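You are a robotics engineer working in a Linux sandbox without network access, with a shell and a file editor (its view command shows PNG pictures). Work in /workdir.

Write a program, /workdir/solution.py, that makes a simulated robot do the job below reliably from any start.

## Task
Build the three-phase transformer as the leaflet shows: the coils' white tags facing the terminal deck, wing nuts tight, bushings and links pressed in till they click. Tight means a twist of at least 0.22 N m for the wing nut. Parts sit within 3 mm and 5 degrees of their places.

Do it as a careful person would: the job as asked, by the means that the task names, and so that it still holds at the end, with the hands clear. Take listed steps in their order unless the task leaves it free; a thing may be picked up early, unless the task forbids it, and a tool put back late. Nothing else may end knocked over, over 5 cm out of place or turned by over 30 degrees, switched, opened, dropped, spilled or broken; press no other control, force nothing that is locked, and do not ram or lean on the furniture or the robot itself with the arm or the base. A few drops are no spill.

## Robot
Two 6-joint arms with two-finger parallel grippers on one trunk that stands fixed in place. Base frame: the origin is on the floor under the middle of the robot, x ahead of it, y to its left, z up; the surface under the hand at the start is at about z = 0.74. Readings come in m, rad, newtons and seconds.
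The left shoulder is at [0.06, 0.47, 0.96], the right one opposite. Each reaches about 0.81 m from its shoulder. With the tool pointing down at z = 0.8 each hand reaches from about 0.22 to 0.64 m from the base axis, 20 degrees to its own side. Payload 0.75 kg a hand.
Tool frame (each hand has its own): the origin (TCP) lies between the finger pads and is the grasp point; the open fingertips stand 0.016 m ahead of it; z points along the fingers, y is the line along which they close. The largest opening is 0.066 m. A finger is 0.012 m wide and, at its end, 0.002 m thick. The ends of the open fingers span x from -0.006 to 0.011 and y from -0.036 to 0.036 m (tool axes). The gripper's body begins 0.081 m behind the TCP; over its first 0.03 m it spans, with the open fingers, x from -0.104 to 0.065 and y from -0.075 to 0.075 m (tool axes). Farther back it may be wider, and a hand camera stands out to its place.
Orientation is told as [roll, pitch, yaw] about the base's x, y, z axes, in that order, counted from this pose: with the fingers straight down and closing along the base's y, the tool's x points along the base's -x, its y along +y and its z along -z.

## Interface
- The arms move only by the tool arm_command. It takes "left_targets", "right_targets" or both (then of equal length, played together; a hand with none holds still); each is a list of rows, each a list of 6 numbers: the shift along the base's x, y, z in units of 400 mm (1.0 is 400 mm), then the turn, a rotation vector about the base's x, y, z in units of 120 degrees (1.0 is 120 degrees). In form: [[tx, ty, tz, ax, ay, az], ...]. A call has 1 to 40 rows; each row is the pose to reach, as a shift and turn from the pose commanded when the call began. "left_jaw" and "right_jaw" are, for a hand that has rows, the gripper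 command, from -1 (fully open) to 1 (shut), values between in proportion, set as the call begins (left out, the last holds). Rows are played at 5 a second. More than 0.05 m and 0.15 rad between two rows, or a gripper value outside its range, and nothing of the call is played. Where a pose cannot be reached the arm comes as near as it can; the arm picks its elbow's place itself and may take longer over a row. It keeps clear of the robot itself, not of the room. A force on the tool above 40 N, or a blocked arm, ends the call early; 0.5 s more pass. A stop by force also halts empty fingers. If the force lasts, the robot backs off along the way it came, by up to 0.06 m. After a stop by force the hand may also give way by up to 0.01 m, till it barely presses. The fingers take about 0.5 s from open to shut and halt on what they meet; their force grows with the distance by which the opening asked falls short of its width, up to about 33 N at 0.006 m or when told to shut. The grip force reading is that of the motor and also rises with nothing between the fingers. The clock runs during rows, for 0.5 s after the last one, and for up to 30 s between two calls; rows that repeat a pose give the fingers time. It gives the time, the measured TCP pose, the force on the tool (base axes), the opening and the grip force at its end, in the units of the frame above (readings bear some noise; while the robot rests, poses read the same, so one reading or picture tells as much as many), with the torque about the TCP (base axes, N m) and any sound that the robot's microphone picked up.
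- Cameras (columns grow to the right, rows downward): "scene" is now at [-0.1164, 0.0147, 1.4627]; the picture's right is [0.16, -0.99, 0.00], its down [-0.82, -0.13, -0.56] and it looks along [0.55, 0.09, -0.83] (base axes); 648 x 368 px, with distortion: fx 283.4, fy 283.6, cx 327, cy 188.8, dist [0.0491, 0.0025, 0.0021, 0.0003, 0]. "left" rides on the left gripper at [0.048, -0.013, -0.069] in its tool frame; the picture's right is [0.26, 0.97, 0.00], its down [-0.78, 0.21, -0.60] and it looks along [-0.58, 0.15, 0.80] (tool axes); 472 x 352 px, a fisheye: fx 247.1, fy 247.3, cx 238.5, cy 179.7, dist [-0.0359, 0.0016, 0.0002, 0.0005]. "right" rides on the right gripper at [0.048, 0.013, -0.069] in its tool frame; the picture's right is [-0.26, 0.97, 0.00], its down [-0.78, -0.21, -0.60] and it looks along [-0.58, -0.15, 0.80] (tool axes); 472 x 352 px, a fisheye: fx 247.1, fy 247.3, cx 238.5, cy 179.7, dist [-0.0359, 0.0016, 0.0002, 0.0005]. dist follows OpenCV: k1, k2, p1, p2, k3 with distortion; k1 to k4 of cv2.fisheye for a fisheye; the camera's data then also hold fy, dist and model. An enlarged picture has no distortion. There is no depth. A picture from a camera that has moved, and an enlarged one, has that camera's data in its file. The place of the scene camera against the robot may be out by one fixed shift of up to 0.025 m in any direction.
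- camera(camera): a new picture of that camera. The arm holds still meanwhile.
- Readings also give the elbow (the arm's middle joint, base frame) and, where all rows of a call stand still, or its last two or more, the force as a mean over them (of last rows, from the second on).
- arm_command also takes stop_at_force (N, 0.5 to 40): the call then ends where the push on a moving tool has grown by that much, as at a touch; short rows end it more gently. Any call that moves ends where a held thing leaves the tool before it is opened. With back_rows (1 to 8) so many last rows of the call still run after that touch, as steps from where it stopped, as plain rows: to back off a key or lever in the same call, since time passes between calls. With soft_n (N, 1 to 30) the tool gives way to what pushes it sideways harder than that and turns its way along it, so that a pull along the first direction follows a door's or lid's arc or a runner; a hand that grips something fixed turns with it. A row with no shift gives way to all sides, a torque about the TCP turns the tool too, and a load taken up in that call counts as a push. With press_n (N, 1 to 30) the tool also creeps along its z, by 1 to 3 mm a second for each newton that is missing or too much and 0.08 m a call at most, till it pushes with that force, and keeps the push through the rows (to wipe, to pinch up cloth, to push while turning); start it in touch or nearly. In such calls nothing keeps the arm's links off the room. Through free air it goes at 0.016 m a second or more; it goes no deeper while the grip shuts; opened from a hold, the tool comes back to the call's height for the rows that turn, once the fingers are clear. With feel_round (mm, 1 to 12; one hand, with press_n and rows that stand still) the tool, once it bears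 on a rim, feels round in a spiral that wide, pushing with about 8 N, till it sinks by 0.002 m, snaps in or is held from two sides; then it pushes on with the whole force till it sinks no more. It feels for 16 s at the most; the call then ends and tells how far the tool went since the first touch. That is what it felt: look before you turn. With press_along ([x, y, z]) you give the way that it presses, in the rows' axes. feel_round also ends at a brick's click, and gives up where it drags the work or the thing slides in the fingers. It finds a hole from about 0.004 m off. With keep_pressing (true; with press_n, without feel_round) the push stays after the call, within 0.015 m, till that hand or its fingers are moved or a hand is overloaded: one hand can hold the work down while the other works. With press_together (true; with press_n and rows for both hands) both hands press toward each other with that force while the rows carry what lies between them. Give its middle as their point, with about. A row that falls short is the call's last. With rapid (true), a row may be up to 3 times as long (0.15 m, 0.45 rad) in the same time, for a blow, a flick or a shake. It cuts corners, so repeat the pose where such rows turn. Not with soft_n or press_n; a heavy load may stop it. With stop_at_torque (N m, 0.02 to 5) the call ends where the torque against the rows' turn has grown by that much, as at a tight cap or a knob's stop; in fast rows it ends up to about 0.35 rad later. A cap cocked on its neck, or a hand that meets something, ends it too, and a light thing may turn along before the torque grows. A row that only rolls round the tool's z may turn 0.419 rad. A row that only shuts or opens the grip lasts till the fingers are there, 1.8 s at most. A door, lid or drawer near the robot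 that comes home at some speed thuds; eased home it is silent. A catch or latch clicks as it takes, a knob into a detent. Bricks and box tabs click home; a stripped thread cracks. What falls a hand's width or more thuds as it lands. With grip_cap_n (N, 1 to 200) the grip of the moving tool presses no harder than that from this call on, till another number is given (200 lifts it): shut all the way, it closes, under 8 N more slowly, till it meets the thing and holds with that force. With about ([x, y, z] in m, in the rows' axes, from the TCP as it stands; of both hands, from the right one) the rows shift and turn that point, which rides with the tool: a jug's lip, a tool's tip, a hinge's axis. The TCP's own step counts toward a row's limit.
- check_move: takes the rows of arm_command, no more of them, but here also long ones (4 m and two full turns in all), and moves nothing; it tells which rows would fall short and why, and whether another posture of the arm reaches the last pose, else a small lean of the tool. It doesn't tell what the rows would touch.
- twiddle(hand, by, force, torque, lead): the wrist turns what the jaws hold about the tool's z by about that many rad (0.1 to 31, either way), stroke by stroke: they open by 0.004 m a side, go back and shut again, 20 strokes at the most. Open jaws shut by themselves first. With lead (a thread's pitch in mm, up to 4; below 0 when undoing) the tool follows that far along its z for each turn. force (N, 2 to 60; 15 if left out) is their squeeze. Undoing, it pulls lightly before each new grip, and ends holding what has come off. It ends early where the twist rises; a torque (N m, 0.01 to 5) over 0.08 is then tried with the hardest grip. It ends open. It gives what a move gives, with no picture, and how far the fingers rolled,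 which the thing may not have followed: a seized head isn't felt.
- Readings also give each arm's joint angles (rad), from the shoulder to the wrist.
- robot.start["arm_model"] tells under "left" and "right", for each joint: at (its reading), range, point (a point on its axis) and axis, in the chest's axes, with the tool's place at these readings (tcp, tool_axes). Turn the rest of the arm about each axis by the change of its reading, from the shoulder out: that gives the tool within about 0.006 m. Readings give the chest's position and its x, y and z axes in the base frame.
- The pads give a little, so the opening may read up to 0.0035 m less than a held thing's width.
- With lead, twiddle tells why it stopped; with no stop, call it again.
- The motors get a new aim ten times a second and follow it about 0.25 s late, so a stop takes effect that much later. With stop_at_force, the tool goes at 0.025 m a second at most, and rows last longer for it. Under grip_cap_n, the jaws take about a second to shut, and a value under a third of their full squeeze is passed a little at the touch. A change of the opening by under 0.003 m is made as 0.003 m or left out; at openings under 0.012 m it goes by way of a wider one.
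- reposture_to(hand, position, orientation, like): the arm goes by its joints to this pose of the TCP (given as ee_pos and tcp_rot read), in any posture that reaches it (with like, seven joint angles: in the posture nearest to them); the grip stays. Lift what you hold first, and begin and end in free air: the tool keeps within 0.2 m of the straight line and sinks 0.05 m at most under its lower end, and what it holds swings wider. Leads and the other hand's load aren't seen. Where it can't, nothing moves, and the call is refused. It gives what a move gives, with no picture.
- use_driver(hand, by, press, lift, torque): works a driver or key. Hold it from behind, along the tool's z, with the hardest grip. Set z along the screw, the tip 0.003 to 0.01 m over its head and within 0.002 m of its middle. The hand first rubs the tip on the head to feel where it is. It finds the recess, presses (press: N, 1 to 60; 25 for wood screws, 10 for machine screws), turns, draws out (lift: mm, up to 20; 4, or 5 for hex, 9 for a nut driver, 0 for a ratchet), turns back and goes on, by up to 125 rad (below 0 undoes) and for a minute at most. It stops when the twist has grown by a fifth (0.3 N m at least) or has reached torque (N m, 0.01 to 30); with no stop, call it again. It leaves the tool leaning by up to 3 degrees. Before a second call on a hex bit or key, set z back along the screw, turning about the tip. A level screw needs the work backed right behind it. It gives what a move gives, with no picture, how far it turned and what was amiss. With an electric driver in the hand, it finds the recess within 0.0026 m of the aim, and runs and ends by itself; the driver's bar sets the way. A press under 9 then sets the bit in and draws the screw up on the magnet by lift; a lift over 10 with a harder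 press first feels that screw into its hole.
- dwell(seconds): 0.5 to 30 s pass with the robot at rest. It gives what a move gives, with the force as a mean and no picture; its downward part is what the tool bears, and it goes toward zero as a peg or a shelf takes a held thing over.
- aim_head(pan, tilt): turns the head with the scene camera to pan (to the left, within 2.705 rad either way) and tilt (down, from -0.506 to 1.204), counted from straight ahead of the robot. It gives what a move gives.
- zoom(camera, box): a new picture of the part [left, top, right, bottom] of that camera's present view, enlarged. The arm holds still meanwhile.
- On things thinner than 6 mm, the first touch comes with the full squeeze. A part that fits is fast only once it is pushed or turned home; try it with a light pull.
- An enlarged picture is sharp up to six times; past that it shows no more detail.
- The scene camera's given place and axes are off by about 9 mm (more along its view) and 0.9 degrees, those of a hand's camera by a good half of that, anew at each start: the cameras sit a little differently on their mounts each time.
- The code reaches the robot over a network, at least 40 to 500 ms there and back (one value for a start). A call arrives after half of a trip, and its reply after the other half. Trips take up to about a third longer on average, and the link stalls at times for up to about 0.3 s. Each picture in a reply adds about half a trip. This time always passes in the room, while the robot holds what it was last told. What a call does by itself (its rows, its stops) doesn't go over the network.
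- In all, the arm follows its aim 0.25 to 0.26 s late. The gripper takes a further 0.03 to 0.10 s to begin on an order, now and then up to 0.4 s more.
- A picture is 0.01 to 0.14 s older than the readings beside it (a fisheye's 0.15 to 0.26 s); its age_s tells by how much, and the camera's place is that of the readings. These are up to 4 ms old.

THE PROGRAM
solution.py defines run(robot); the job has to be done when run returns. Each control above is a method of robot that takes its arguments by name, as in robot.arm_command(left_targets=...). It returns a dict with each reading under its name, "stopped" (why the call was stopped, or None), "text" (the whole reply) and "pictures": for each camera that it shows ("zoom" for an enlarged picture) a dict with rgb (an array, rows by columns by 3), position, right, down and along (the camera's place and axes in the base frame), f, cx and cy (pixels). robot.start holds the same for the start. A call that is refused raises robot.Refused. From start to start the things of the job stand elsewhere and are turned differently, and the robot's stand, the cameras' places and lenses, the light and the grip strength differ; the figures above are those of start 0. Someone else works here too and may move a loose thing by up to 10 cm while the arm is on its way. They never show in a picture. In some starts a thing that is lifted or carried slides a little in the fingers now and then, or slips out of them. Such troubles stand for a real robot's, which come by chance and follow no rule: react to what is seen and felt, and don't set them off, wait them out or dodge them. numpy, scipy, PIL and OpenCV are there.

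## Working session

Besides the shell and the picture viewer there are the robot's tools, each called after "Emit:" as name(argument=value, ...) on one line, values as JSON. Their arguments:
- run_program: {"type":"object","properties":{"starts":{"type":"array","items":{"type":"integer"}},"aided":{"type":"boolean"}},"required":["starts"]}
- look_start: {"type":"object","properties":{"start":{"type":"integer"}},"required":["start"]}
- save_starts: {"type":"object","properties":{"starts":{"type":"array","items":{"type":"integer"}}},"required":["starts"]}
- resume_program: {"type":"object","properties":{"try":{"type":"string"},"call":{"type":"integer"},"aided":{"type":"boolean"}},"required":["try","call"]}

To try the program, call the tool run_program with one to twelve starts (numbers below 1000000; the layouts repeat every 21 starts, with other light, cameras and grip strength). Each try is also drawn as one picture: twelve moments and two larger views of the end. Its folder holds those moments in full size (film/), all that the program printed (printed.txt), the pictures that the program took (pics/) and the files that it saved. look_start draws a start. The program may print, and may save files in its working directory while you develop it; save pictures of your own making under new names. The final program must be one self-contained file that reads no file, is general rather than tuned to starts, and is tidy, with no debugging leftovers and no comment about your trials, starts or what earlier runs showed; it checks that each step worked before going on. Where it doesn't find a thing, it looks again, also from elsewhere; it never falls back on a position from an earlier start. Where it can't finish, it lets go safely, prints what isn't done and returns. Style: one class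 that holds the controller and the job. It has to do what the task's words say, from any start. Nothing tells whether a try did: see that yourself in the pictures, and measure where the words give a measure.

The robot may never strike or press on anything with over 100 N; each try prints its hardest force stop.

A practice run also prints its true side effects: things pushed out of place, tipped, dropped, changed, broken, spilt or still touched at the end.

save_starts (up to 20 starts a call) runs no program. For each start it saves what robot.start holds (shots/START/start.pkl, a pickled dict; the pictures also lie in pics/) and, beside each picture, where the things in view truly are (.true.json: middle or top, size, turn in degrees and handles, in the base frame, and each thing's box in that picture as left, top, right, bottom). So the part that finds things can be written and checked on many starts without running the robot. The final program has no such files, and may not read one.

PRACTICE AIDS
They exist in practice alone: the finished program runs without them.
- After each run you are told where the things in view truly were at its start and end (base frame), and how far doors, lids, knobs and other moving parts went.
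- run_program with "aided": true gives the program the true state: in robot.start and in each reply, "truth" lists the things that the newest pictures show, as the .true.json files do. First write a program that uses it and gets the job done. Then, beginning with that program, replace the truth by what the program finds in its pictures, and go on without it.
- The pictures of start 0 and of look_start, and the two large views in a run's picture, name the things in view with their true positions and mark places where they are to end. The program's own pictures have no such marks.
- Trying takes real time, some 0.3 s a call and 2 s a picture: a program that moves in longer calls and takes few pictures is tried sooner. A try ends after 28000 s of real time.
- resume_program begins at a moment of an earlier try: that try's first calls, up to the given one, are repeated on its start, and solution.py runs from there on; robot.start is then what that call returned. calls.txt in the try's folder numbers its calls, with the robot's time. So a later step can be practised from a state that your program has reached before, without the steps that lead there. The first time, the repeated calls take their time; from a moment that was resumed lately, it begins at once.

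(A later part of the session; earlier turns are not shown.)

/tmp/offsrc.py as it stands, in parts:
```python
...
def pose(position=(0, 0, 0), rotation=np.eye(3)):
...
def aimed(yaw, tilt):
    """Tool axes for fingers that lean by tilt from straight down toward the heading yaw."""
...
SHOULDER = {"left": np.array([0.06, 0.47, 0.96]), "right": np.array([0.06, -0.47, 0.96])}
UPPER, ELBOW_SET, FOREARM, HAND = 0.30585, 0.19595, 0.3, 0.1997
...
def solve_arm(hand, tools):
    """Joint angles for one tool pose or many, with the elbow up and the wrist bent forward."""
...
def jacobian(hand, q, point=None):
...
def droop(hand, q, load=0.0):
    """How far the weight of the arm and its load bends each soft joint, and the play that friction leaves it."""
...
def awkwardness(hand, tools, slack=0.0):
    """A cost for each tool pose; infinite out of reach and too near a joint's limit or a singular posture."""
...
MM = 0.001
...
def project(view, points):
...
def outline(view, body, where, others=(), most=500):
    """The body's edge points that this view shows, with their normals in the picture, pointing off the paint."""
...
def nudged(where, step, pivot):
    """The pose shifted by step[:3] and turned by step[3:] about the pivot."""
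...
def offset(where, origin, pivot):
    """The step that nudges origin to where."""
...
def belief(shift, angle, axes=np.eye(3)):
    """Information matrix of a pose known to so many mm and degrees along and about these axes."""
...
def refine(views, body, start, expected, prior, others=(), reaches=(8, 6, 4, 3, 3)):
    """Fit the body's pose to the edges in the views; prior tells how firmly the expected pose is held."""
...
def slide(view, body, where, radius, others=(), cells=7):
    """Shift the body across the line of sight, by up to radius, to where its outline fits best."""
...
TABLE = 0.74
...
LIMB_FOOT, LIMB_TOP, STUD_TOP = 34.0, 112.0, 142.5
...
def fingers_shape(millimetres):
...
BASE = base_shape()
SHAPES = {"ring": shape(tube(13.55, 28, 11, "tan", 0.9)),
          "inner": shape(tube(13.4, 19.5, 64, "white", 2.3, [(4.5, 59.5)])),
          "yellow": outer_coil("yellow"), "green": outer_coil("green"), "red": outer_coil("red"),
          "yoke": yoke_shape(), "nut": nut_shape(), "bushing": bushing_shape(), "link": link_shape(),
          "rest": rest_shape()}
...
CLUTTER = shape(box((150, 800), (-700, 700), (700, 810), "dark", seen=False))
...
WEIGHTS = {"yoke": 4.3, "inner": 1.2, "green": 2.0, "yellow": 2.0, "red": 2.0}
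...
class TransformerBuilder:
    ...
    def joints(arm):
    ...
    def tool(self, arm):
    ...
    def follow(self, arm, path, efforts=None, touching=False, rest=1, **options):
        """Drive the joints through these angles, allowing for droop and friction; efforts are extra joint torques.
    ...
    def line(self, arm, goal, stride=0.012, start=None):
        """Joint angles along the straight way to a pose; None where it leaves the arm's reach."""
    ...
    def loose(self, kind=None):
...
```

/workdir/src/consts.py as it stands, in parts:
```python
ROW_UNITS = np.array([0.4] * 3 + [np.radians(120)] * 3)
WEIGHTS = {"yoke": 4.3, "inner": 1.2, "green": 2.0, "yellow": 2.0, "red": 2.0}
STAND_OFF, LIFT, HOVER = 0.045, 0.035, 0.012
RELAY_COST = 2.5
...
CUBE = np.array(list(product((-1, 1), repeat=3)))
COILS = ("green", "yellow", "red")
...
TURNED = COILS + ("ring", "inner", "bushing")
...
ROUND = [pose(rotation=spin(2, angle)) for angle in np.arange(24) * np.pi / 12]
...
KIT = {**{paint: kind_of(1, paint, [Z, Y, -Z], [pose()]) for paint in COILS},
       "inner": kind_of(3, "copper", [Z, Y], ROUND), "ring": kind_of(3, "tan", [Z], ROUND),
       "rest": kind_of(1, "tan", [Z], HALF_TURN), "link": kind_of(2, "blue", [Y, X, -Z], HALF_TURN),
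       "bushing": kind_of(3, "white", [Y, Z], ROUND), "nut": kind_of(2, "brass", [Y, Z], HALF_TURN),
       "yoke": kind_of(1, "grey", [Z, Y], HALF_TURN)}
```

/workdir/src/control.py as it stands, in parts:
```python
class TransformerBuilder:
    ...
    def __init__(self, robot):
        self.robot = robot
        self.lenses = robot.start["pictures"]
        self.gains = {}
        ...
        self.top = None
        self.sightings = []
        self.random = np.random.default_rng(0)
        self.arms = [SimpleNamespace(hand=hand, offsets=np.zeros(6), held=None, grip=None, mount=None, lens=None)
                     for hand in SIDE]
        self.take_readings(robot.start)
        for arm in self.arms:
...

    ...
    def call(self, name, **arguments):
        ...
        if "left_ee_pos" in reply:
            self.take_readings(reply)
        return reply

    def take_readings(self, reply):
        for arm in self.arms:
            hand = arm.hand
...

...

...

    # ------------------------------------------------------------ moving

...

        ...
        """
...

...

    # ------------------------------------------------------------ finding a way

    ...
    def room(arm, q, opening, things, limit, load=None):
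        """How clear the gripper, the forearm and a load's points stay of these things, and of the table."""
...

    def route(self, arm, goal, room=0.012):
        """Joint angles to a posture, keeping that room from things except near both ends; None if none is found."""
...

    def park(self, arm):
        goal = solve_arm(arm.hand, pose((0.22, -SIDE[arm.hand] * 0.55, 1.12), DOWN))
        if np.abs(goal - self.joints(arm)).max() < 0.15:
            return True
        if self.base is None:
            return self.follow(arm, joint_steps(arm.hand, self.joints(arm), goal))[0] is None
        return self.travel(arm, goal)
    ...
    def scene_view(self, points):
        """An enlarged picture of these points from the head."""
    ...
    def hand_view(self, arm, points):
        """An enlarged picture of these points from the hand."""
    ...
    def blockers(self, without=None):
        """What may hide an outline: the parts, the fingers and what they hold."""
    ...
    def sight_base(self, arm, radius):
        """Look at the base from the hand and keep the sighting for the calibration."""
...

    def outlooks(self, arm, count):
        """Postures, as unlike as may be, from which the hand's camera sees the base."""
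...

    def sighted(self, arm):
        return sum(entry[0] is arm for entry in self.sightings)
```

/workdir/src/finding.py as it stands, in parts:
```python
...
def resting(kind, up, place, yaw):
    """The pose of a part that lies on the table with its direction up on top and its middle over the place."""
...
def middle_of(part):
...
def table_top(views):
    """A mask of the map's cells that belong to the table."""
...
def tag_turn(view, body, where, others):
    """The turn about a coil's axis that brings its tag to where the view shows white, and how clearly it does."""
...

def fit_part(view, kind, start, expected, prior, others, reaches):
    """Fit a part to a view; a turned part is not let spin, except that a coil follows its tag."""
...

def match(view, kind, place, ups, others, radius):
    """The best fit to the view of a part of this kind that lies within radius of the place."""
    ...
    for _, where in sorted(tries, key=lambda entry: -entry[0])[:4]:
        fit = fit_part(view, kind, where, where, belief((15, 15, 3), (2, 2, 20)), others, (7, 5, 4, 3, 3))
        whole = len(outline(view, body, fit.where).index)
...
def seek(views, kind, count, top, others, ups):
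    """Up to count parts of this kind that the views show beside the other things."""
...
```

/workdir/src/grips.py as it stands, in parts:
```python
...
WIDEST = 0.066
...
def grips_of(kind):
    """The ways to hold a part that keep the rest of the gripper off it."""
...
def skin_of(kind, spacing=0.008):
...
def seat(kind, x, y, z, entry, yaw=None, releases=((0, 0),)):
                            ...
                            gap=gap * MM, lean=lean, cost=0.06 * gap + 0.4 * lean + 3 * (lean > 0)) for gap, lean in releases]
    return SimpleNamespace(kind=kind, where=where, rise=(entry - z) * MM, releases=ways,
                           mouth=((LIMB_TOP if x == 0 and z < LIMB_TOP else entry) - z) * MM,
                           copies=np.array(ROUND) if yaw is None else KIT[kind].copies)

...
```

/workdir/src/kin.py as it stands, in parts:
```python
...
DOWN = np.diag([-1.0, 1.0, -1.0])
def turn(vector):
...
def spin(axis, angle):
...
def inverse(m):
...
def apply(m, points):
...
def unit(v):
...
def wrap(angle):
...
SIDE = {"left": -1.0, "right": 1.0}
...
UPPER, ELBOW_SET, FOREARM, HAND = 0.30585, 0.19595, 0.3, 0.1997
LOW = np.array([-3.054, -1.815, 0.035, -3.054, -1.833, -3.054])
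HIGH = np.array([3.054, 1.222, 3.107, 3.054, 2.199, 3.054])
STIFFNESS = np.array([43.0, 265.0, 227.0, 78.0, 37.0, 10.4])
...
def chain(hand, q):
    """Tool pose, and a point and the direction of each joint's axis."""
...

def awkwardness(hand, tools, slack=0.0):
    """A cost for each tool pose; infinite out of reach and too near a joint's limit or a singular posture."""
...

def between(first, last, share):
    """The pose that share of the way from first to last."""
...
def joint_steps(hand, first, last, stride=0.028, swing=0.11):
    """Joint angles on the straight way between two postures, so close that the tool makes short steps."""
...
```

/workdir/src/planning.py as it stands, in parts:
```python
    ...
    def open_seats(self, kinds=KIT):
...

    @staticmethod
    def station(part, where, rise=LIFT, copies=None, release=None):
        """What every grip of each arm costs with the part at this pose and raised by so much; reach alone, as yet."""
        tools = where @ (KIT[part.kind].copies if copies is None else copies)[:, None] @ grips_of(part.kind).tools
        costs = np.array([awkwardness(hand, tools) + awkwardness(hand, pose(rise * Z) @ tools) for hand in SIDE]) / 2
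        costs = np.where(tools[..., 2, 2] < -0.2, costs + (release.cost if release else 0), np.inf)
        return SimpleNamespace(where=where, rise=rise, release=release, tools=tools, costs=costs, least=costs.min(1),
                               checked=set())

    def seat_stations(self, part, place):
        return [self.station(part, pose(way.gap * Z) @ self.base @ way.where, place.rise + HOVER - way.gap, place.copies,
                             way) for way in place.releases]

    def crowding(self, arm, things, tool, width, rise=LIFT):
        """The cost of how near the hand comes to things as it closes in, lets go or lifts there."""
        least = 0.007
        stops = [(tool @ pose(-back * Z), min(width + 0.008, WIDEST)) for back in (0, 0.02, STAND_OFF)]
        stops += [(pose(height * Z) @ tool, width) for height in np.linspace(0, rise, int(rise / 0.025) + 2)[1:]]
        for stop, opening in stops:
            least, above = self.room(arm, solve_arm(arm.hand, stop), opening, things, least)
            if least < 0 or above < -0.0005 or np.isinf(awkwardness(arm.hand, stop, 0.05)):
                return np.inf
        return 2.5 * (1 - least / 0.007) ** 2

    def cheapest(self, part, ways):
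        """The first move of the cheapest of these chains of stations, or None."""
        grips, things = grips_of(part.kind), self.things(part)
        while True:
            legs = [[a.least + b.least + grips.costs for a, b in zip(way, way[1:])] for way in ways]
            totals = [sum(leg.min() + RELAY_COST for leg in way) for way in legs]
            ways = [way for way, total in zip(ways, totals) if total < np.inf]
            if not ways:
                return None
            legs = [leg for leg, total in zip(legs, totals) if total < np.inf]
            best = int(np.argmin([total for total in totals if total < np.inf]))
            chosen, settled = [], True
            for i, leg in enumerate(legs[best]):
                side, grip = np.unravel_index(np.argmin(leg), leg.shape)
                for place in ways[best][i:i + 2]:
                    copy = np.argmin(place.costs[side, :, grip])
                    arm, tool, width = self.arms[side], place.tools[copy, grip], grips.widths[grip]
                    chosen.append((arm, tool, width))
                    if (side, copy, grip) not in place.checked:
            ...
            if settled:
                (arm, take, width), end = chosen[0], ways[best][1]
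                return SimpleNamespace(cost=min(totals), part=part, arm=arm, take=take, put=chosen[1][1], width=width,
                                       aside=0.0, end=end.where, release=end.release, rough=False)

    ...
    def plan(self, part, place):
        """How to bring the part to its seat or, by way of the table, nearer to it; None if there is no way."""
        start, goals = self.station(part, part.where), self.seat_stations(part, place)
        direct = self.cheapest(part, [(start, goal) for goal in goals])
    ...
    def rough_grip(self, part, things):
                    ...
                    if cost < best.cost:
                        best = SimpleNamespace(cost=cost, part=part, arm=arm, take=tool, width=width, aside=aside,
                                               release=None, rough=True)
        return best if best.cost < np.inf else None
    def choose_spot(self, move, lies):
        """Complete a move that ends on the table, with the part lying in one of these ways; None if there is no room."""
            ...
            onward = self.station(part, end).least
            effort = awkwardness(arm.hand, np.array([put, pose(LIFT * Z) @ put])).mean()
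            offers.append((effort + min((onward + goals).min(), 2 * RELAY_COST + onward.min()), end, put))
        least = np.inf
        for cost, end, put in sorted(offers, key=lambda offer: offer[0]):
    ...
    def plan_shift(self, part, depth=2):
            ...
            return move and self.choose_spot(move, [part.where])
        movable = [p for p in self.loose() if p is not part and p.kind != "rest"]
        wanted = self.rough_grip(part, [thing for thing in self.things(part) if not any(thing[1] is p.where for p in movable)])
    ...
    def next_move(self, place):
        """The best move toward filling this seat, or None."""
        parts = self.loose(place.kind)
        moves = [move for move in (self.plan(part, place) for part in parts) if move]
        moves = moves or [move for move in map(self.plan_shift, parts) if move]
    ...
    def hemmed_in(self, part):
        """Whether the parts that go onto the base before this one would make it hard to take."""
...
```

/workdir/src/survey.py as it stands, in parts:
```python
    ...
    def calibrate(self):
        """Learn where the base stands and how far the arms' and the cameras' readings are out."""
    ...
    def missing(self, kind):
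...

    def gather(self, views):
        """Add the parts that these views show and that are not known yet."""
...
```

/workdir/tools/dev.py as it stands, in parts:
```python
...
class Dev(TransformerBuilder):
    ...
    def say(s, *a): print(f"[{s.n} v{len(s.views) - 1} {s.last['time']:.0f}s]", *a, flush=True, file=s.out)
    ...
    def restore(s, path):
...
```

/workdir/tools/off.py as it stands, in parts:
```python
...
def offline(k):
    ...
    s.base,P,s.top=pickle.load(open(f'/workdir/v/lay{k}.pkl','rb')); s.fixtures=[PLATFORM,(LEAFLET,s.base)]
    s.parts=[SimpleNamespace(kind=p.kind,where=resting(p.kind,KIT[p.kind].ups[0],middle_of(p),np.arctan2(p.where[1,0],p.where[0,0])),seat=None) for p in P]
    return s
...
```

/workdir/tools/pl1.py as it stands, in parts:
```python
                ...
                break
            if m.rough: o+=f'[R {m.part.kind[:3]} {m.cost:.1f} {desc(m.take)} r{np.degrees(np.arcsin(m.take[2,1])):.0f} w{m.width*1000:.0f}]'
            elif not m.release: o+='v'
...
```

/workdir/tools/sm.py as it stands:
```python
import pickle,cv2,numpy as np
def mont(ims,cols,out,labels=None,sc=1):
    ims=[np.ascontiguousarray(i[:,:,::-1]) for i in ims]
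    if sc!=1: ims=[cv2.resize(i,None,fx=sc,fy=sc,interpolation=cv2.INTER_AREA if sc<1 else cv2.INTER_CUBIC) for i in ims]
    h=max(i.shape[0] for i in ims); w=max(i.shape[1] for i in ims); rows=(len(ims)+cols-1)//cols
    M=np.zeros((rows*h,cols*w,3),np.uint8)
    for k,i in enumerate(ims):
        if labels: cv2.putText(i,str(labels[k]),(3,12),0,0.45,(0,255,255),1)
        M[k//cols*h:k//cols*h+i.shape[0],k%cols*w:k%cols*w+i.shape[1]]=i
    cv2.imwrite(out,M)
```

```bash
cd /workdir && cat > exp/e9.py <<'E'
def experiment(s):
    s.restore('012_start5/ckpt_59.pkl'); a=s.arms[1]; h='right'
    a.held=s.loose('yoke')[0]; a.grip=pose(); WEIGHTS['yoke']=6.3
    bent,play=droop(h,s.joints(a),6.3); a.lean=np.array([0,-1,1,0,1,-1.]); a.command=a.motors-bent+a.lean*play
    def tell(label):
        q=a.motors; tau=jacobian(h,q).T@np.r_[a.force,a.torque]; t=s.tool(a)
        s.say(label,'r',round(np.linalg.norm((t[:3,3]-SHOULDER[h])[:2])*1000),'z',round(t[2,3]*1000,1),'q',(q[1:3]*1000).round(),'G',round(droop(h,q)[0][1]*265,2),'tau',tau[1:3].round(1),'Fz',a.force[2],'w',a.opening)
    def at(r,z,hd=-0.55): return pose(SHOULDER[h]*[1,1,0]+[r,-0.05,z],aimed(hd,np.radians(55)))
    def go(g,st=0.012,**k):
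        p=s.line(a,g,st)
        if p is None: s.say('no line'); return
        s.follow(a,p,touching=True,**k)
    go(pose(0.1*Z)@s.tool(a)); go(at(0.45,0.88,-1.0)); go(at(0.55,0.86,-0.7)); tell('start')
    for r in (0.63,0.67,0.70):
        go(at(r,0.81)); go(at(r,0.758),0.008); tell('low ')
        go(at(r,0.80),0.008); tell('rise')
        go(at(r-0.005,0.83),0.008); tell('more')
        q=s.joints(a); up=np.array([0,-0.02,0,0,0,0]); jerk=np.array([0,0,0.07,0,-0.07,0])
        for k in (0.5,1):
            s.follow(a,[q+up,q+up,q+up-k*jerk,q+2*up,q+3*up,q+4*up],touching=True); tell('jerk'); q=s.joints(a)
        go(at(r,0.758),0.008); tell('low ')
        p1,p2=s.line(a,at(r,0.79),0.008),s.line(a,at(0.55,0.85,-0.7),0.015,at(r,0.79))
        if p1 and p2: s.follow(a,p1+p2,touching=True)
        tell('in  ')
E
./build.sh exp/e9.py && echo ok
```

```text
ok
```

Emit:
resume_program(try="012_start5", call=81)

```text
start 5: the program ran to its end; ended at 255 s after 27 calls; force stops 0; side effects: tr yoke is still touched; picture: runs/021_start5/film.png
truly, at the start (base frame, m): end ring middle [0.299, 0.331, 0.745], turned 130.0 degrees; inner coil middle [0.422, 0.01, 0.772], turned 5.0 degrees; yellow outer coil middle [0.71, 0.253, 0.768], turned 18.0 degrees; end ring middle [0.587, 0.267, 0.745], turned -119.0 degrees; inner coil middle [0.576, 0.16, 0.772], turned 54.0 degrees; green outer coil middle [0.462, 0.163, 0.768], turned -140.0 degrees; end ring middle [0.524, 0.457, 0.745], turned -20.0 degrees; inner coil middle [0.693, 0.356, 0.772], turned -63.0 degrees; red outer coil middle [0.354, -0.015, 0.768], turned 84.0 degrees; top yoke middle [0.281, -0.473, 0.75], turned 46.0 degrees; plug-in bushing middle [0.427, -0.09, 0.753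], turned 56.0 degrees; plug-in bushing middle [0.412, -0.21, 0.753], turned -149.0 degrees; plug-in bushing middle [0.325, -0.125, 0.753], turned 119.0 degrees; wing nut middle [0.539, -0.415, 0.748], turned -152.0 degrees; star link middle [0.607, -0.278, 0.747], turned -109.0 degrees; wing nut middle [0.509, -0.209, 0.748], turned -34.0 degrees
truly, at the end (base frame, m): end ring middle [0.299, 0.331, 0.745], turned 130.0 degrees; inner coil middle [0.422, 0.01, 0.772], turned 5.0 degrees; yellow outer coil middle [0.71, 0.253, 0.768], turned 18.0 degrees; end ring middle [0.587, 0.267, 0.745], turned -119.0 degrees; inner coil middle [0.576, 0.16, 0.772], turned 54.0 degrees; green outer coil middle [0.462, 0.163, 0.768], turned -140.0 degrees; end ring middle [0.524, 0.457, 0.745], turned -20.0 degrees; inner coil middle [0.693, 0.356, 0.772], turned -63.0 degrees; red outer coil middle [0.354, -0.015, 0.768], turned 84.0 degrees; top yoke middle [0.687, -0.531, 0.751], turned 144.0 degrees; plug-in bushing middle [0.427, -0.09, 0.753], turned 56.0 degrees; plug-in bushing middle [0.412, -0.21, 0.753], turned -149.0 degrees; plug-in bushing middle [0.325, -0.125, 0.753], turned 119.0 degrees; wing nut middle [0.539, -0.415, 0.748], turned -152.0 degrees; star link middle [0.607, -0.278, 0.747], turned -109.0 degrees; wing nut middle [0.509, -0.209, 0.748], turned -34.0 degrees
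```

```bash
cd /workdir && grep -v glide runs/021_start5/say.txt | cut -c1-170
```

```text
[3 v-1 198s] start r 552 z 855.8 q [ 560. 1775.] G 5.28 tau [2.9 2.7] Fz -4.8 w 0.0236
[5 v-1 203s] low  r 635 z 756.6 q [ 950. 1397.] G 6.62 tau [2.  2.3] Fz -1.4 w 0.0236
[6 v-1 205s] rise r 623 z 757.3 q [ 918. 1431.] G 6.53 tau [ 5.8 -1.3] Fz -16.3 w 0.0238
[7 v-1 208s]    robot: arm_command ['stopped in row 9 (right hand): the arm was blocked; the commanded pose is now the measured one'] stopped in row 9 (right hand): the a
[7 v-1 208s] more r 615 z 757.8 q [ 897. 1457.] G 6.46 tau [1.8 1.4] Fz -2.5 w 0.0236
[8 v-1 210s] jerk r 611 z 757.5 q [ 890. 1472.] G 6.43 tau [6.1 0.1] Fz -14.9 w 0.0236
[9 v-1 212s] jerk r 611 z 771.0 q [ 856. 1491.] G 6.35 tau [7.2 2.1] Fz -14.5 w 0.0236
[10 v-1 214s] low  r 634 z 755.4 q [ 953. 1401.] G 6.62 tau [-1.8  0.8] Fz 5.8 w 0.0238
[11 v-1 217s]    robot: arm_command ['stopped in row 10 (right hand): the arm was blocked; the commanded pose is now the measured one'] stopped in row 10 (right hand): th
[11 v-1 217s] in   r 581 z 754.9 q [ 840. 1608.] G 6.18 tau [0.9 1.8] Fz 0.5 w 0.0238
[13 v-1 222s] low  r 673 z 753.1 q [1065. 1153.] G 6.99 tau [0.6 1.5] Fz 0.8 w 0.0236
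[14 v-1 224s] rise r 662 z 753.9 q [1030. 1193.] G 6.91 tau [ 4.8 -1.3] Fz -14.0 w 0.0238
[15 v-1 226s]    robot: arm_command ['stopped in row 10 (right hand): the arm was blocked; the commanded pose is now the measured one'] stopped in row 10 (right hand): th
[15 v-1 226s] more r 652 z 754.5 q [ 999. 1240.] G 6.82 tau [0.6 0.1] Fz -1.5 w 0.0236
[16 v-1 229s] jerk r 652 z 754.3 q [ 997. 1245.] G 6.82 tau [ 5.5 -1.1] Fz -15.4 w 0.0236
[17 v-1 231s] jerk r 649 z 754.5 q [ 989. 1258.] G 6.8 tau [8.7 2. ] Fz -17.9 w 0.0236
[18 v-1 233s] low  r 670 z 752.6 q [1060. 1165.] G 6.98 tau [-0.5  1. ] Fz 2.9 w 0.0238
[19 v-1 236s]    robot: arm_command ['stopped in row 11 (right hand): the arm was blocked (hand on something outside); the commanded pose is now the measured one'] stoppe
[19 v-1 236s] in   r 608 z 754.4 q [ 902. 1467.] G 6.44 tau [1.9 2.3] Fz -1.3 w 0.0236
[21 v-1 241s] low  r 703 z 752.6 q [1179.  906.] G 7.27 tau [-1.   0.5] Fz 3.7 w 0.0236
[22 v-1 243s] rise r 691 z 753.4 q [1135.  970.] G 7.19 tau [ 4.5 -1.8] Fz -14.8 w 0.0236
[23 v-1 245s]    robot: arm_command ['stopped in row 10 (right hand): the arm was blocked (hand on something outside); the commanded pose is now the measured one'] stoppe
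[23 v-1 245s] more r 684 z 753.6 q [1104. 1018.] G 7.13 tau [1.2 0.7] Fz -1.7 w 0.0236
[24 v-1 248s] jerk r 682 z 753.4 q [1098. 1031.] G 7.11 tau [ 4.4 -1.1] Fz -13.2 w 0.0236
[25 v-1 250s] jerk r 679 z 753.5 q [1086. 1053.] G 7.08 tau [ 5.5 -0.9] Fz -15.3 w 0.0236
[26 v-1 252s] low  r 699 z 752.4 q [1167.  929.] G 7.25 tau [-1.2  0.7] Fz 4.5 w 0.0236
[27 v-1 255s]    robot: arm_command ['stopped in row 11 (right hand): the arm was blocked; the commanded pose is now the measured one'] stopped in row 11 (right hand): th
[27 v-1 255s] in   r 626 z 754.2 q [ 952. 1355.] G 6.63 tau [1.3 2. ] Fz -0.2 w 0.0236
[27 v-1 255s] real 72
```

```bash
cd /workdir
grep stroke runs/016_start0/say.txt | cut -c1-170 | head -16; grep -v "robot\|TRUTH" runs/017_start0/say.txt | cut -c1-150 | sed -n '30,60p'; cat tools/sw1.py; python - <<'E'
import json
t=json.load(open('shots/8/pics/000_scene.true.json'))
t=t if isinstance(t,list) else t.get('things',t)
print([(x['name'],x.get('centre')) for x in t if 'link' in x['name']])
E
```

```text
[3 v-1 336s] stroke 0 165.0 165.0 None w 15.0 g 19.0 err [-1.   2.  -0.4] 7.0 F [-4. -4. -0.] T [ 0.09 -0.17  0.06]
[6 v-1 348s] stroke 1 180.0 345.0 None w 15.1 g 18.5 err [-3.6  4.2 -1.4] 3.0 F [-8. -5.  1.] T [ 0.07 -0.22  0.1 ]
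[9 v-1 360s] stroke 2 178.0 523.0 None w 15.0 g 19.4 err [-1.5  2.2 -1.4] 14.0 F [-4. -4. -0.] T [0.13 0.04 0.09]
[12 v-1 373s] stroke 3 181.0 704.0 None w 15.1 g 17.9 err [-2.1  2.8 -1.5] 10.0 F [-7. -6.  0.] T [ 0.02 -0.18  0.1 ]
[15 v-1 386s] stroke 4 180.0 884.0 None w 15.1 g 19.0 err [-2.   2.8 -1.2] 9.0 F [-5. -4.  1.] T [ 0.12 -0.07  0.05]
[18 v-1 400s] stroke 5 181.0 1065.0 None w 15.0 g 19.3 err [-3.1  3.7 -1.2] 10.0 F [-5. -5. -0.] T [ 0.14 -0.13  0.06]
[21 v-1 412s] stroke 6 179.0 1244.0 None w 15.1 g 17.5 err [-2.3  3.2 -1.1] 7.0 F [-7. -5. -1.] T [ 0.14 -0.09  0.09]
[24 v-1 420s] stroke 7 34.0 1278.0 stopped in row 5 (right hand): the held thing left the tool; the commanded pose is now the measured one w 15.0 g 19.0 err [ 1.4 -1.9  0
[27 v-1 429s] stroke 8 146.0 1424.0 None w 15.0 g 19.3 err [0.5 0.8 2.1] 8.0 F [-4. -4.  1.] T [ 0.1  -0.09  0.06]
[59 v-1 483s] 0 29 4.0 147.0 0.873 None w 14.8 g 33.0 err [ 0.6  0.7 -0.4] 5.0 F [-1. -2. -0.] T [ 0.22 -0.15  0.18]
[61 v-1 484s] 0 30 3.0 150.0 0.873 None w 14.8 g 33.2 err [ 0.7  0.7 -0.5] 20.0 F [-0. -1. -1.] T [ 0.11 -0.05  0.23]
[63 v-1 486s] 0 31 4.0 154.0 0.873 None w 14.8 g 32.9 err [ 0.7  0.7 -0.6] 19.0 F [-0. -2. -0.] T [ 0.17 -0.09  0.29]
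[65 v-1 488s] 0 32 3.0 157.0 0.873 None w 14.8 g 33.2 err [ 0.6  0.8 -0.4] 20.0 F [-2. -3. -0.] T [ 0.22 -0.08  0.36]
[67 v-1 489s] 0 33 4.0 161.0 0.873 None w 14.8 g 33.9 err [ 0.4  0.7 -0.4] 21.0 F [ 0. -3. -0.] T [ 0.22 -0.1   0.42]
[69 v-1 491s] 0 34 3.0 164.0 0.873 None w 14.8 g 33.2 err [ 0.4  0.7 -0.3] 33.0 F [-1. -1. -0.] T [ 0.11 -0.07  0.46]
[71 v-1 493s] 0 35 4.0 168.0 0.873 None w 15.0 g 33.3 err [ 0.5  0.5 -0.4] 36.0 F [-3. -4. -0.] T [ 0.12 -0.17  0.53]
[73 v-1 494s] 0 36 3.0 171.0 0.873 None w 15.1 g 33.4 err [ 0.4  0.5 -0.3] 36.0 F [-3. -5.  0.] T [ 0.24 -0.06  0.62]
[75 v-1 496s] 0 37 4.0 175.0 0.873 None w 15.3 g 32.4 err [ 0.4  0.6 -0.3] 39.0 F [-3. -6. -0.] T [ 0.16 -0.13  0.63]
[77 v-1 497s] 0 38 3.0 178.0 0.873 None w 15.3 g 32.7 err [ 0.3  0.5 -0.3] 50.0 F [-2. -4.  0.] T [0.34 0.17 0.74]
[78 v-1 505s] checkpoint 
[79 v-1 507s] checkpoint 
[81 v-1 508s] 1 1 1.0 179.0 0.873 None w 30.5 g 32.9 err [0.4 1.2 1. ] 57.0 F [11.  3. -1.] T [ 0.02 -0.05  0.71]
[83 v-1 510s] 1 2 0.0 179.0 0.873 None w 31.2 g 33.2 err [0.5 1.7 0.8] 69.0 F [10.  4. -0.] T [-0.07 -0.21  0.67]
[85 v-1 512s] 1 3 0.0 179.0 0.873 None w 32.1 g 33.2 err [0.  3.1 1. ] 58.0 F [11.  5. -1.] T [-0.09  0.04  0.83]
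[87 v-1 513s] 1 4 1.0 180.0 0.873 None w 32.8 g 32.7 err [0.1 4.1 0.9] 52.0 F [12.  5. -2.] T [0.02 0.   0.67]
[89 v-1 515s] 1 5 0.0 180.0 0.873 None w 33.2 g 32.4 err [0.3 5.2 0.7] 53.0 F [13.  7. -3.] T [0.02 0.03 0.68]
[91 v-1 516s] 1 6 0.0 180.0 0.873 None w 33.0 g 32.4 err [1.  6.3 0.9] 55.0 F [16. 11. -5.] T [-0.02 -0.18  0.52]
[93 v-1 518s] 1 7 0.0 180.0 0.873 None w 32.8 g 33.2 err [1.6 7.4 0.9] 51.0 F [17. 11. -5.] T [ 0.   -0.24  0.46]
[95 v-1 520s] 1 8 1.0 181.0 0.873 None w 32.8 g 33.3 err [2.3 7.7 1. ] 42.0 F [20. 12. -4.] T [ 0.11 -0.11  0.48]
[97 v-1 521s] 1 9 0.0 181.0 0.873 None w 33.0 g 33.3 err [2.6 6.8 0.9] 40.0 F [19. 12. -6.] T [ 0.15 -0.1   0.5 ]
[99 v-1 523s] 1 10 0.0 181.0 0.873 None w 32.6 g 32.7 err [3.4 7.7 0.7] 42.0 F [22. 14. -7.] T [ 0.09 -0.13  0.49]
[101 v-1 524s] 1 11 0.0 181.0 0.873 None w 32.2 g 33.1 err [4.3 8.3 0.9] 38.0 F [24. 16. -7.] T [ 0.22 -0.05  0.46]
[103 v-1 526s] 1 12 0.0 181.0 0.873 None w 31.6 g 32.6 err [5.5 8.8 1. ] 46.0 F [28. 19. -9.] T [ 0.2  -0.08  0.67]
[105 v-1 528s] 1 13 0.0 181.0 0.873 None w 30.9 g 33.3 err [6.1 8.3 0.8] 6.0 F [ 28.  19. -10.] T [ 0.09 -0.25  0.04]
[107 v-1 529s] 1 14 0.0 181.0 0.873 None w 30.7 g 33.4 err [5.9 6.6 0.5] -6.0 F [25. 16. -8.] T [0.18 0.09 0.12]
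[109 v-1 531s] 1 15 0.0 181.0 0.873 None w 30.0 g 33.0 err [ 6.   5.6 -0.2] -9.0 F [28. 18. -9.] T [0.23 0.21 0.17]
[111 v-1 533s] 1 16 0.0 181.0 0.873 None w 29.1 g 32.8 err [ 5.7  4.7 -1.2] -23.0 F [ 20.  15. -11.] T [ 0.01 -0.54 -0.56]
[113 v-1 535s] 1 17 -1.0 180.0 0.873 None w 27.7 g 33.3 err [ 5.   3.3 -1.3] -27.0 F [21. 14. -7.] T [-0.02 -0.16 -0.58]
[115 v-1 536s] 1 18 0.0 180.0 0.873 None w 26.0 g 32.8 err [ 3.9  2.5 -1.3] -32.0 F [17. 13. -7.] T [-0.05 -0.11 -0.62]
[117 v-1 538s] 1 19 -1.0 179.0 0.873 None w 25.1 g 33.1 err [ 3.9  1.7 -1.1] -0.0 F [17. 11. -6.] T [-0.33 -0.5  -0.48]
from off import *
H=np.radians(np.arange(-120,121,3))
for x,y in [(0.57,-0.148),(0.57,-0.012),(0.6,0.0),(0.62,0.03),(0.645,0.038),(0.645,-0.098),(0.65,0.0),(0.56,0.19),(0.57,-0.25)]:
    out=[]
    hand='right' if y<=0 else 'left'
    for slack in (0,0.08):
      for tilt in range(15,80,10):
        T=np.array([pose((x,y,0.888),aimed(h,np.radians(tilt))) for h in H]); q=solve_arm(hand,T)
        ok=np.isfinite(awkwardness(hand,T,slack))&(q[:,2]-ELBOW_SET>0.35); best=max(len(r) for r in ''.join('1' if o else ' ' for o in ok).split(' '))
        out.append(f'{max(best-1,0)*3:3d}')
      out.append('|')
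    print(x,y,' '.join(out))
[('star link', [0.629, -0.055, 0.747])]
```

```bash
cd /workdir/tools && cat > sw2.py <<'E'
from off import *
H=np.radians(np.arange(-120,121,3)); pad=pose(np.array([-2.5,0,-4])*MM)
for x,y in [(0.57,-0.25),(0.57,-0.148),(0.57,-0.05),(0.57,-0.012),(0.62,-0.098),(0.62,-0.062),(0.62,0.038),(0.62,-0.012)]:
    out=[]
    hand='right' if y<=0 else 'left'
    for bend in (0.45,0.3):
      oks=[]
      for tilt in range(25,80,10):
        T=np.array([pose((x,y,0.888),aimed(h,np.radians(tilt)))@pad for h in H]); q=solve_arm(hand,T)
        ok=np.isfinite(awkwardness(hand,T,0.08))&(q[:,2]-ELBOW_SET>bend); best=max(len(r) for r in ''.join('1' if o else ' ' for o in ok).split(' '))
        out.append(f'{max(best-1,0)*3:3d}'); oks.append(ok)
      ok=np.any(oks,0); out.append(f'var {(max(len(r) for r in "".join("1" if o else " " for o in ok).split(" "))-1)*3:3d} |')
    print(x,y,' '.join(out))
E
python sw2.py; python - <<'E'
import pickle,numpy as np
from off import *
for k in range(10): print(k,pickle.load(open(f'/workdir/v/lay{k}.pkl','rb'))[0][:2,3].round(3),end='; ')
E
```

```text
0.57 -0.25 198 192  87  87  84  81 var 198 | 204 198  93  90  87  81 var 204 |
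0.57 -0.148 138 147 150  66  72  69 var 150 | 150 153 156  69  75  69 var 156 |
0.57 -0.05  24  84 102  48  57  54 var 120 |  54  96 111  51  60  54 var 123 |
0.57 -0.012   0  48  78  45  45  45 var 102 |   0  60  90  48  48  48 var 108 |
0.62 -0.098   0  69  93  45  51  51 var 111 |   0  81 102  48  54  51 var 114 |
0.62 -0.062   0  24  72  90  39  45 var 102 |   0  48  78  96  42  45 var 102 |
0.62 0.038   0   0  51  75  36  42 var  93 |   0   0  63  81  39  42 var  93 |
0.62 -0.012   0   0  24  60  27  36 var  78 |   0   0  42  69  30  39 var  84 |
0 [ 0.57 -0.08]; 1 [ 0.57 -0.18]; 2 [0.57 0.12]; 3 [ 0.62 -0.13]; 4 [ 0.62 -0.03]; 5 [ 0.57 -0.03]; 6 [0.571 0.02 ]; 7 [ 0.57 -0.08]; 8 [0.57 0.02]; 9 [0.57  0.019]; 
```

```bash
cd /workdir && python - <<'E'
import pickle,glob,collections
c=collections.Counter(); st=collections.Counter()
for f in glob.glob('runs/01[0-9]*/log.pkl')+glob.glob('runs/02*/log.pkl'):
    for e in pickle.load(open(f,'rb')):
        r=e['reply']
        if 'heard' in r: c[repr(r['heard'])]+=1
        if r.get('stopped'): st[r['stopped'].split(':')[1][:90]]+=1
print(c); print(st); print(list(r.keys()))
E
grep -n "push\|height\|heard\|off seat" runs/012_start0/say.txt | cut -c1-140 | head -50
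```

```text
Counter({"'snap'": 5, "'pop'": 1})
Counter({' the arm was blocked; the commanded pose is now the measured one': 5, ' the held thing left the tool; the commanded pose is now the measured one': 3, ' the force on the tool passed its limit at 40 N (the readings are from after the stop); th': 2, ' the arm was blocked (hand on something outside); the commanded pose is now the measured o': 2, ' the force on the tool passed its limit at 53 N (the readings are from after the stop); th': 1, ' the force on the tool passed its limit at 61 N (the readings are from after the stop); th': 1, ' the force on the tool passed its limit at 43 N (the readings are from after the stop); th': 1, ' the force on the tool passed its limit at 46 N (the readings are from after the stop); th': 1, ' the force on the tool passed its limit at 50 N (the readings are from after the stop); th': 1, ' the force on the tool passed its limit at 42 N (the readings are from after the stop); th': 1})
['stopped', 'time', 'left_ee_pos', 'left_tcp_rot', 'left_ft_force', 'left_torque', 'left_width', 'left_gripper_force', 'left_joint angles', 'left_elbow', 'right_ee_pos', 'right_tcp_rot', 'right_ft_force', 'right_torque', 'right_width', 'right_gripper_force', 'right_joint angles', 'right_elbow', "right joints allow a turn about the tool's z of", 'chest position', 'chest axes', 'head pan, tilt', 'stops so far', 'stopped in row 11 (right hand)']
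19:[76 v30 164s]      push (2, 4, 6) moved [-0.5  0.2 -1.8] [ -2. -11.  11.] F [6. 5. 2.]
27:[84 v32 173s]      push (2, 4, 6) moved [-1.2 -0.9 -8.7] [-6.  6.  1.] F [-0.  0. -4.]
48:[107 v39 208s]      push (2, 4) moved [-0.3  0.2 -1.8] [ 5. -3. -5.] F [2. 3. 3.]
49:[107 v39 208s] height 7.7
50:[108 v39 210s]      push (6, 8) moved [-0.4 -0.1 -4.2] [ 2. -4. -4.] F [6. 4. 5.]
51:[108 v39 210s] height 3.6
52:[109 v39 212s]    robot: arm_command ['heard: snap'] 
53:[109 v39 212s]      push (10, 12) moved [ 0.8  0.5 -2.9] [-1. -6.  5.] F [ 6.  6. 11.]
54:[109 v39 212s] height 0.7
55:[110 v39 213s]      push (14, 16) moved [ 0.1  0.1 -0.3] [-1. -8. -2.] F [ 1.  2. 21.]
56:[110 v39 213s] height 0.4
57:[111 v39 214s]      push (18, 20) moved [-0.2  0.1 -0.3] [ -1. -10.   3.] F [ 1.  2. 26.]
58:[111 v39 214s] height 0.1
59:[112 v39 216s]      push (23, 25) moved [-0.2 -0.  -0.3] [-1. -7. -2.] F [ 2.  1. 27.]
60:[112 v39 216s] height -0.2
61:[113 v39 218s]      push (28, 30) moved [ 0.1  0.  -0.3] [-2. -6.  3.] F [ 2.  1. 33.]
62:[113 v39 218s] height -0.6
65:[117 v42 220s]      push (15.0, 0) moved [1.3 1.  0.9] [ -5. -11.   0.] F [-1.  0.  6.]
68:[120 v43 224s] off seat [   0.28   -0.29   -0.96  -14.6   -18.25 1573.45]
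86:[141 v50 261s]      push (2, 4) moved [ 0.8 -0.7 -3.1] [ 2.  2. -6.] F [ 1. -2.  2.]
87:[141 v50 261s] height 1.4
88:[142 v50 263s]      push (6, 8) moved [ 0.2  0.5 -2.1] [-5. -3.  8.] F [-2. -2.  9.]
89:[142 v50 263s] height -0.7
90:[143 v50 264s]    robot: arm_command ['heard: snap'] 
91:[143 v50 264s]      push (10, 12) moved [-0.4  0.2 -1.1] [-5. -2.  5.] F [-7. -7. 18.]
92:[143 v50 264s] height -1.8
93:[144 v50 266s]      push (14, 16) moved [ 0.  -0.1 -0.1] [-1. -1. -0.] F [ -7. -10.  23.]
94:[144 v50 266s] height -1.9
95:[145 v50 267s]      push (18, 20) moved [ 0.   0.2 -0.1] [ 0. -4.  2.] F [-6. -7. 27.]
96:[145 v50 267s] height -2.1
97:[146 v50 269s]      push (23, 25) moved [ 0.3 -0.1 -0.4] [ 3. -3.  1.] F [-9. -8. 36.]
98:[146 v50 269s] height -2.4
100:[147 v50 270s]      push (28, 30) moved [-0.  -0.1 -0.3] [ 2. -6.  3.] F [-2. -3.  2.]
101:[147 v50 270s] height -2.7
105:[151 v53 273s]      push (15.0, 0) moved [1.3 0.9 0.4] [ 1. -5.  1.] F [ 4.  6. -0.]
110:[154 v54 276s] off seat [  0.11  -0.29  -2.85 -10.09 -40.71   5.5 ]
```

```bash
cd /workdir && cp -r src src_ctx6 && python - <<'E'
import re
def sub(f,a,b,n=1):
    t=open(f).read(); assert t.count(a)>=1,(f,a); open(f,'w').write(t.replace(a,b) if n==0 else t.replace(a,b,n))
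sub('src/kin.py','''def awkwardness(''','''def strain(hand, q, load):
    """The moment that the shoulder bears."""
    return droop(hand, q, load)[0][1] * STIFFNESS[1]


def shoulder_held(hand, q, angle):
    """The posture with the shoulder at this angle instead, and the tool at the same height and slant."""
    height = UPPER * (np.cos(q[1] + ELBOW_SET) - np.cos(angle + ELBOW_SET)) + FOREARM * np.cos(q[1] + q[2])
    other = np.r_[q[0], angle, np.arccos(np.clip(height / FOREARM, -1, 1)) - angle, q[3:]]
    tool, points, _ = chain(hand, q)
    return solve_arm(hand, pose(chain(hand, other)[1][3] - points[3]) @ tool)


def awkwardness(''')
sub('src/consts.py','''WEIGHTS = {"yoke": 4.3, "inner": 1.2, "green": 2.0, "yellow": 2.0, "red": 2.0}''','''WEIGHTS = {"yoke": 6.3, "inner": 1.5, "green": 2.5, "yellow": 2.5, "red": 2.5}
SHOULDER_STRENGTH = 9.2
TIGHT = 0.45''')
open('src/consts.py','a').write('''

def require(condition, trouble):
    if not condition:
        raise RuntimeError(trouble)
''')
C='src/control.py'
sub(C,'''        self.sightings = []
''','''        self.sightings = []
        self.sounds = []
        self.phantoms = []
        self.doubts = {kind: np.zeros(len(grips_of(kind).costs)) for kind in KIT if kind != "rest"}
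''')
sub(C,'''        self.arms = [SimpleNamespace(hand=hand, offsets=np.zeros(6), held=None, grip=None, mount=None, lens=None)
                     for hand in SIDE]''','''        self.arms = [SimpleNamespace(hand=hand, offsets=np.zeros(6), strength=SHOULDER_STRENGTH, held=None, grip=None,
                                     mount=None, lens=None) for hand in SIDE]''')
sub(C,'''            self.take_readings(reply)
        return reply
''','''            self.take_readings(reply)
        if reply.get("heard"):
            self.sounds.append(reply["heard"])
        return reply
''')
t=open(C).read()
a=t.index('    # ------------------------------------------------------------ moving'); b=t.index('    # ------------------------------------------------------------ finding a way')
t=t[:a]+'''    @staticmethod
    def load(arm):
        return WEIGHTS.get(arm.held.kind, 0.0) if arm.held else 0.0

    def overtaxed(self, arm, q, spare=0.0):
        """Whether in this posture the shoulder can hold and lower the load, but not raise it."""
        return self.load(arm) > 0 and strain(arm.hand, q, self.load(arm)) > arm.strength - spare

    # ------------------------------------------------------------ moving

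    def follow(self, arm, path, press=0.0, touching=False, rest=1, **options):
        """Drive the joints through these angles, allowing for droop and friction and bearing down with press newtons.

        Returns the reason for an early stop, or None.
        """
        hand, load, commands, stopped = arm.hand, self.load(arm), [], None
        first = before = self.joints(arm)
        for q in path:
            bent, play = droop(hand, q, load - press)
            if not press:
                arm.lean = np.where(np.abs(q - before) > 3e-4, np.sign(q - before), arm.lean)
            last = commands[-1] if commands else arm.command
            commands += joint_steps(hand, last, q - arm.offsets - bent + arm.lean * play, 0.048, 0.14)
            before = q
        commands += commands[-1:] * rest
        while commands and not stopped:
            origin, batch, commands = chain(hand, arm.command)[0], commands[:40], commands[40:]
            rows = [offset(chain(hand, c)[0], origin, origin[:3, 3]) / ROW_UNITS for c in batch]
            stopped = self.call("arm_command", **{hand + "_targets": np.array(rows).tolist()}, **options)["stopped"]
            arm.command = batch[-1]
        now = self.joints(arm)
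        bent, play = droop(hand, now, load)
        if stopped:
            arm.command, arm.lean = arm.motors - bent, np.zeros(6)
        elif not touching:
            driven = (np.abs(now - first) > 0.003) & (arm.lean != 0)
            arm.command = np.where(driven, arm.motors - bent + arm.lean * play, arm.command)
        if load and now[1] - path[-1][1] > 0.03 and (not stopped or "blocked" in stopped):
            arm.strength = np.clip(strain(hand, now, load) - 0.3, SHOULDER_STRENGTH - 1.5, arm.strength)
        if arm.held and arm.opening < 0.0015:
            self.forget(arm.held)
            arm.held = None
            raise RuntimeError("the part slipped out of the fingers")
        return stopped

    def line(self, arm, goal, stride=0.012):
        """Joint angles along the straight way to a pose; None where it leaves the arm's reach.

        Where the shoulder is too weak to rise, the elbow keeps the height and the tool strays outward.
        """
        hand, start, path = arm.hand, self.tool(arm), [self.joints(arm)]
        span = offset(goal, start, start[:3, 3])
        count = int(max(np.linalg.norm(span[:3]) / stride, np.linalg.norm(span[3:]) / 0.1)) + 1
        for i in range(count):
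            tool = between(start, goal, (i + 1) / count)
            q = solve_arm(hand, tool)
            held = shoulder_held(hand, q, path[-1][1])
            path.append(held if q[1] < path[-1][1] and self.overtaxed(arm, held) else q)
            if np.isinf(awkwardness(hand, np.array([tool, chain(hand, path[-1])[0]]), 0.12)).any():
                return None
        return path[1:]

    def glide(self, arm, goal, stride=0.012, **options):
        """Move straight to a pose; True if nothing stopped the arm."""
        path = self.line(arm, goal, stride)
        return path is not None and not self.follow(arm, path, **options)

    def set_jaws(self, arm, opening):
        jaw = float(np.clip(1 - opening / 0.033, -1, 1))
        self.call("arm_command", **{arm.hand + "_targets": [[0.0] * 6] * 2, arm.hand + "_jaw": jaw})

'''+t[b:]
a=t.index('    def route('); b=t.index('    def park(')
t=t[:a]+'''    def way_test(self, arm, ends, room):
        """A test of whether the way between two postures keeps that room from things, or less of it near the ends."""
        hand, things = arm.hand, self.things()
        load = apply(arm.grip, skin_of(arm.held.kind)) if arm.held else None

        def room_at(q):
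            return min(self.room(arm, q, arm.opening, things, room, load))

        gaps = [(chain(hand, q)[0][:3, 3], room_at(q)) for q in ends]

        def free(first, last):
            steps = joint_steps(hand, first, last, 0.014, 0.08)
            if last[1] < first[1] - 0.003 and any(self.overtaxed(arm, q) for q in [first] + steps):
                return False
            for q in steps:
                place = chain(hand, q)[0][:3, 3]
                wanted = min(gap - 0.001 + 0.1 * np.linalg.norm(place - end) for end, gap in gaps)
                if room_at(q) < min(wanted, 0.9 * room):
                    return False
            return True

        return free

    def route(self, arm, goal, room):
        """Joint angles along a free way to a posture; None if none is found."""
        start = self.joints(arm)
        free = self.way_test(arm, (start, goal), room)

        def raised(q, lift, fold, jitter=0.0):
            return permitted(q + [0, -lift - 0.5 * fold, fold, 0, 0, 0] + jitter * self.random.normal(size=6))

        ways = [(0, 0, 0), (0.1, 0, 0), (0.2, 0, 0), (0.33, 0, 0), (0.15, 0.3, 0), (0.3, 0.3, 0), (0.45, 0.1, 0)]
        ways += [(self.random.uniform(0.05, 0.6), self.random.uniform(-0.2, 0.6), 0.08) for _ in range(35)]
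        exits, entries = [], []
        for way in ways:
            out, into = (raised(q, *way) if way[0] else q for q in (start, goal))
            new_exits = [out] if free(start, out) else []
            new_entries = [into] if free(into, goal) else []
            pairs = list(product(new_exits, entries)) + list(product(exits + new_exits, new_entries))
            exits, entries = exits + new_exits, entries + new_entries
            for out, into in pairs[-6:]:
                if free(out, into):
                    legs = [(start, out), (out, into), (into, goal)]
                    return [q for a, b in legs if a is not b for q in joint_steps(arm.hand, a, b) + [b]]
        return None

    def ease_shoulder(self, arm, room):
        """Lift the load with the elbow and swing it inward with the wrist, till the shoulder can raise it."""
        start = self.joints(arm)
        free = self.way_test(arm, [start], room)
        swings = self.random.uniform((-0.4, 0, -0.35, -0.9, 0.2, -0.4), (0.4, 0, 0, 0.9, 1.8, 0.4), (400, 6))
        for swing in sorted(swings, key=np.linalg.norm):
            high, near = permitted(start + swing * [0, 0, 1, 0, 0, 0]), permitted(start + swing)
            if not self.overtaxed(arm, near, 0.5) and free(start, high) and free(high, near):
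                return not self.follow(arm, joint_steps(arm.hand, start, high, 0.02) + joint_steps(arm.hand, high, near))
        return False

    def travel(self, arm, goal, room=0.012):
        """Go to a posture through free air; True on arrival."""
        path = self.route(arm, goal, room)
        if path is None and self.overtaxed(arm, self.joints(arm), 0.3) and self.ease_shoulder(arm, room):
            path = self.route(arm, goal, room)
        return path is not None and not self.follow(arm, path, rest=0)

'''+t[b:]
t=t.replace('''            return self.follow(arm, joint_steps(arm.hand, self.joints(arm), goal))[0] is None''','''            return not self.follow(arm, joint_steps(arm.hand, self.joints(arm), goal))''')
a=t.index('    def outlooks('); b=t.index('    def sighted(')
t=t[:a]+'''    def outlooks(self, arm, point, tilts):
        """Postures, with the tool's tilt in this range, from which the hand's camera looks at the point."""
        side, things, found = SIDE[arm.hand], self.things(), []
        for _ in range(1500):
            heading, tilt, roll, distance = self.random.uniform((-0.5, tilts[0], -0.5, 0.18), (1.7, tilts[1], 0.5, 0.3))
            rotation = spin(2, side * heading) @ spin(1, -tilt) @ spin(0, roll) @ DOWN
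            sight = rotation @ arm.lens[:3, :3] @ unit(np.r_[self.random.uniform((-0.35, -0.4), (0.35, 0.0)), 1])
            tool = pose(point - distance * sight - rotation @ arm.lens[:3, 3], rotation)
            q = solve_arm(arm.hand, tool)
            if awkwardness(arm.hand, tool) < 1.0 and min(self.room(arm, q, WIDEST, things, 0.04)) > 0.035:
                found.append(q)
        return np.array(found)

    def calibrate_arm(self, arm):
        """Look at the base with the wrist in postures as unlike as may be."""
        self.set_jaws(arm, WIDEST)
        found = self.outlooks(arm, apply(self.base, (-0.04, 0, 0.05)), (-0.1, 1.1))
        chosen = [found[np.argmin(np.linalg.norm(found - found.mean(0), axis=1))]]
        while len(chosen) < 8:
            chosen.append(found[np.argmax(np.linalg.norm(found[:, None] - np.array(chosen), axis=2).min(1))])
        for q in chosen[:1] + sorted(chosen[1:], key=lambda q: q[3]):
            if self.travel(arm, q, 0.035):
                self.sight_base(arm, 0.012 if self.sighted(arm) > 1 else 0.035)
        return self.sighted(arm) >= 4

'''+t[b:]
open(C,'w').write(t)
sub('src/kin.py','''def between(''','''def permitted(q):
    """The nearest posture that keeps off the joints' limits, the stretched elbow and the straight wrist."""
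    return np.clip(q, np.maximum(LOW + 0.1, [-4, -4, 0.4, -4, 0.2, -4]), HIGH - [0.1, 0.0, 0.1, 0.1, 0.1, 0.1])


def between(''')
# fit_part over several views
F='src/finding.py'
t=open(F).read()
a=t.index('def fit_part('); b=t.index('def match(')
t=t[:a]+'''def fit_part(views, kind, start, expected, prior, others, reaches):
    """Fit a part to the views; a turned part is not let spin, except that a coil follows its tag."""
    body, axis = SHAPES[kind], np.r_[0, 0, 0, expected[:3, 2]]
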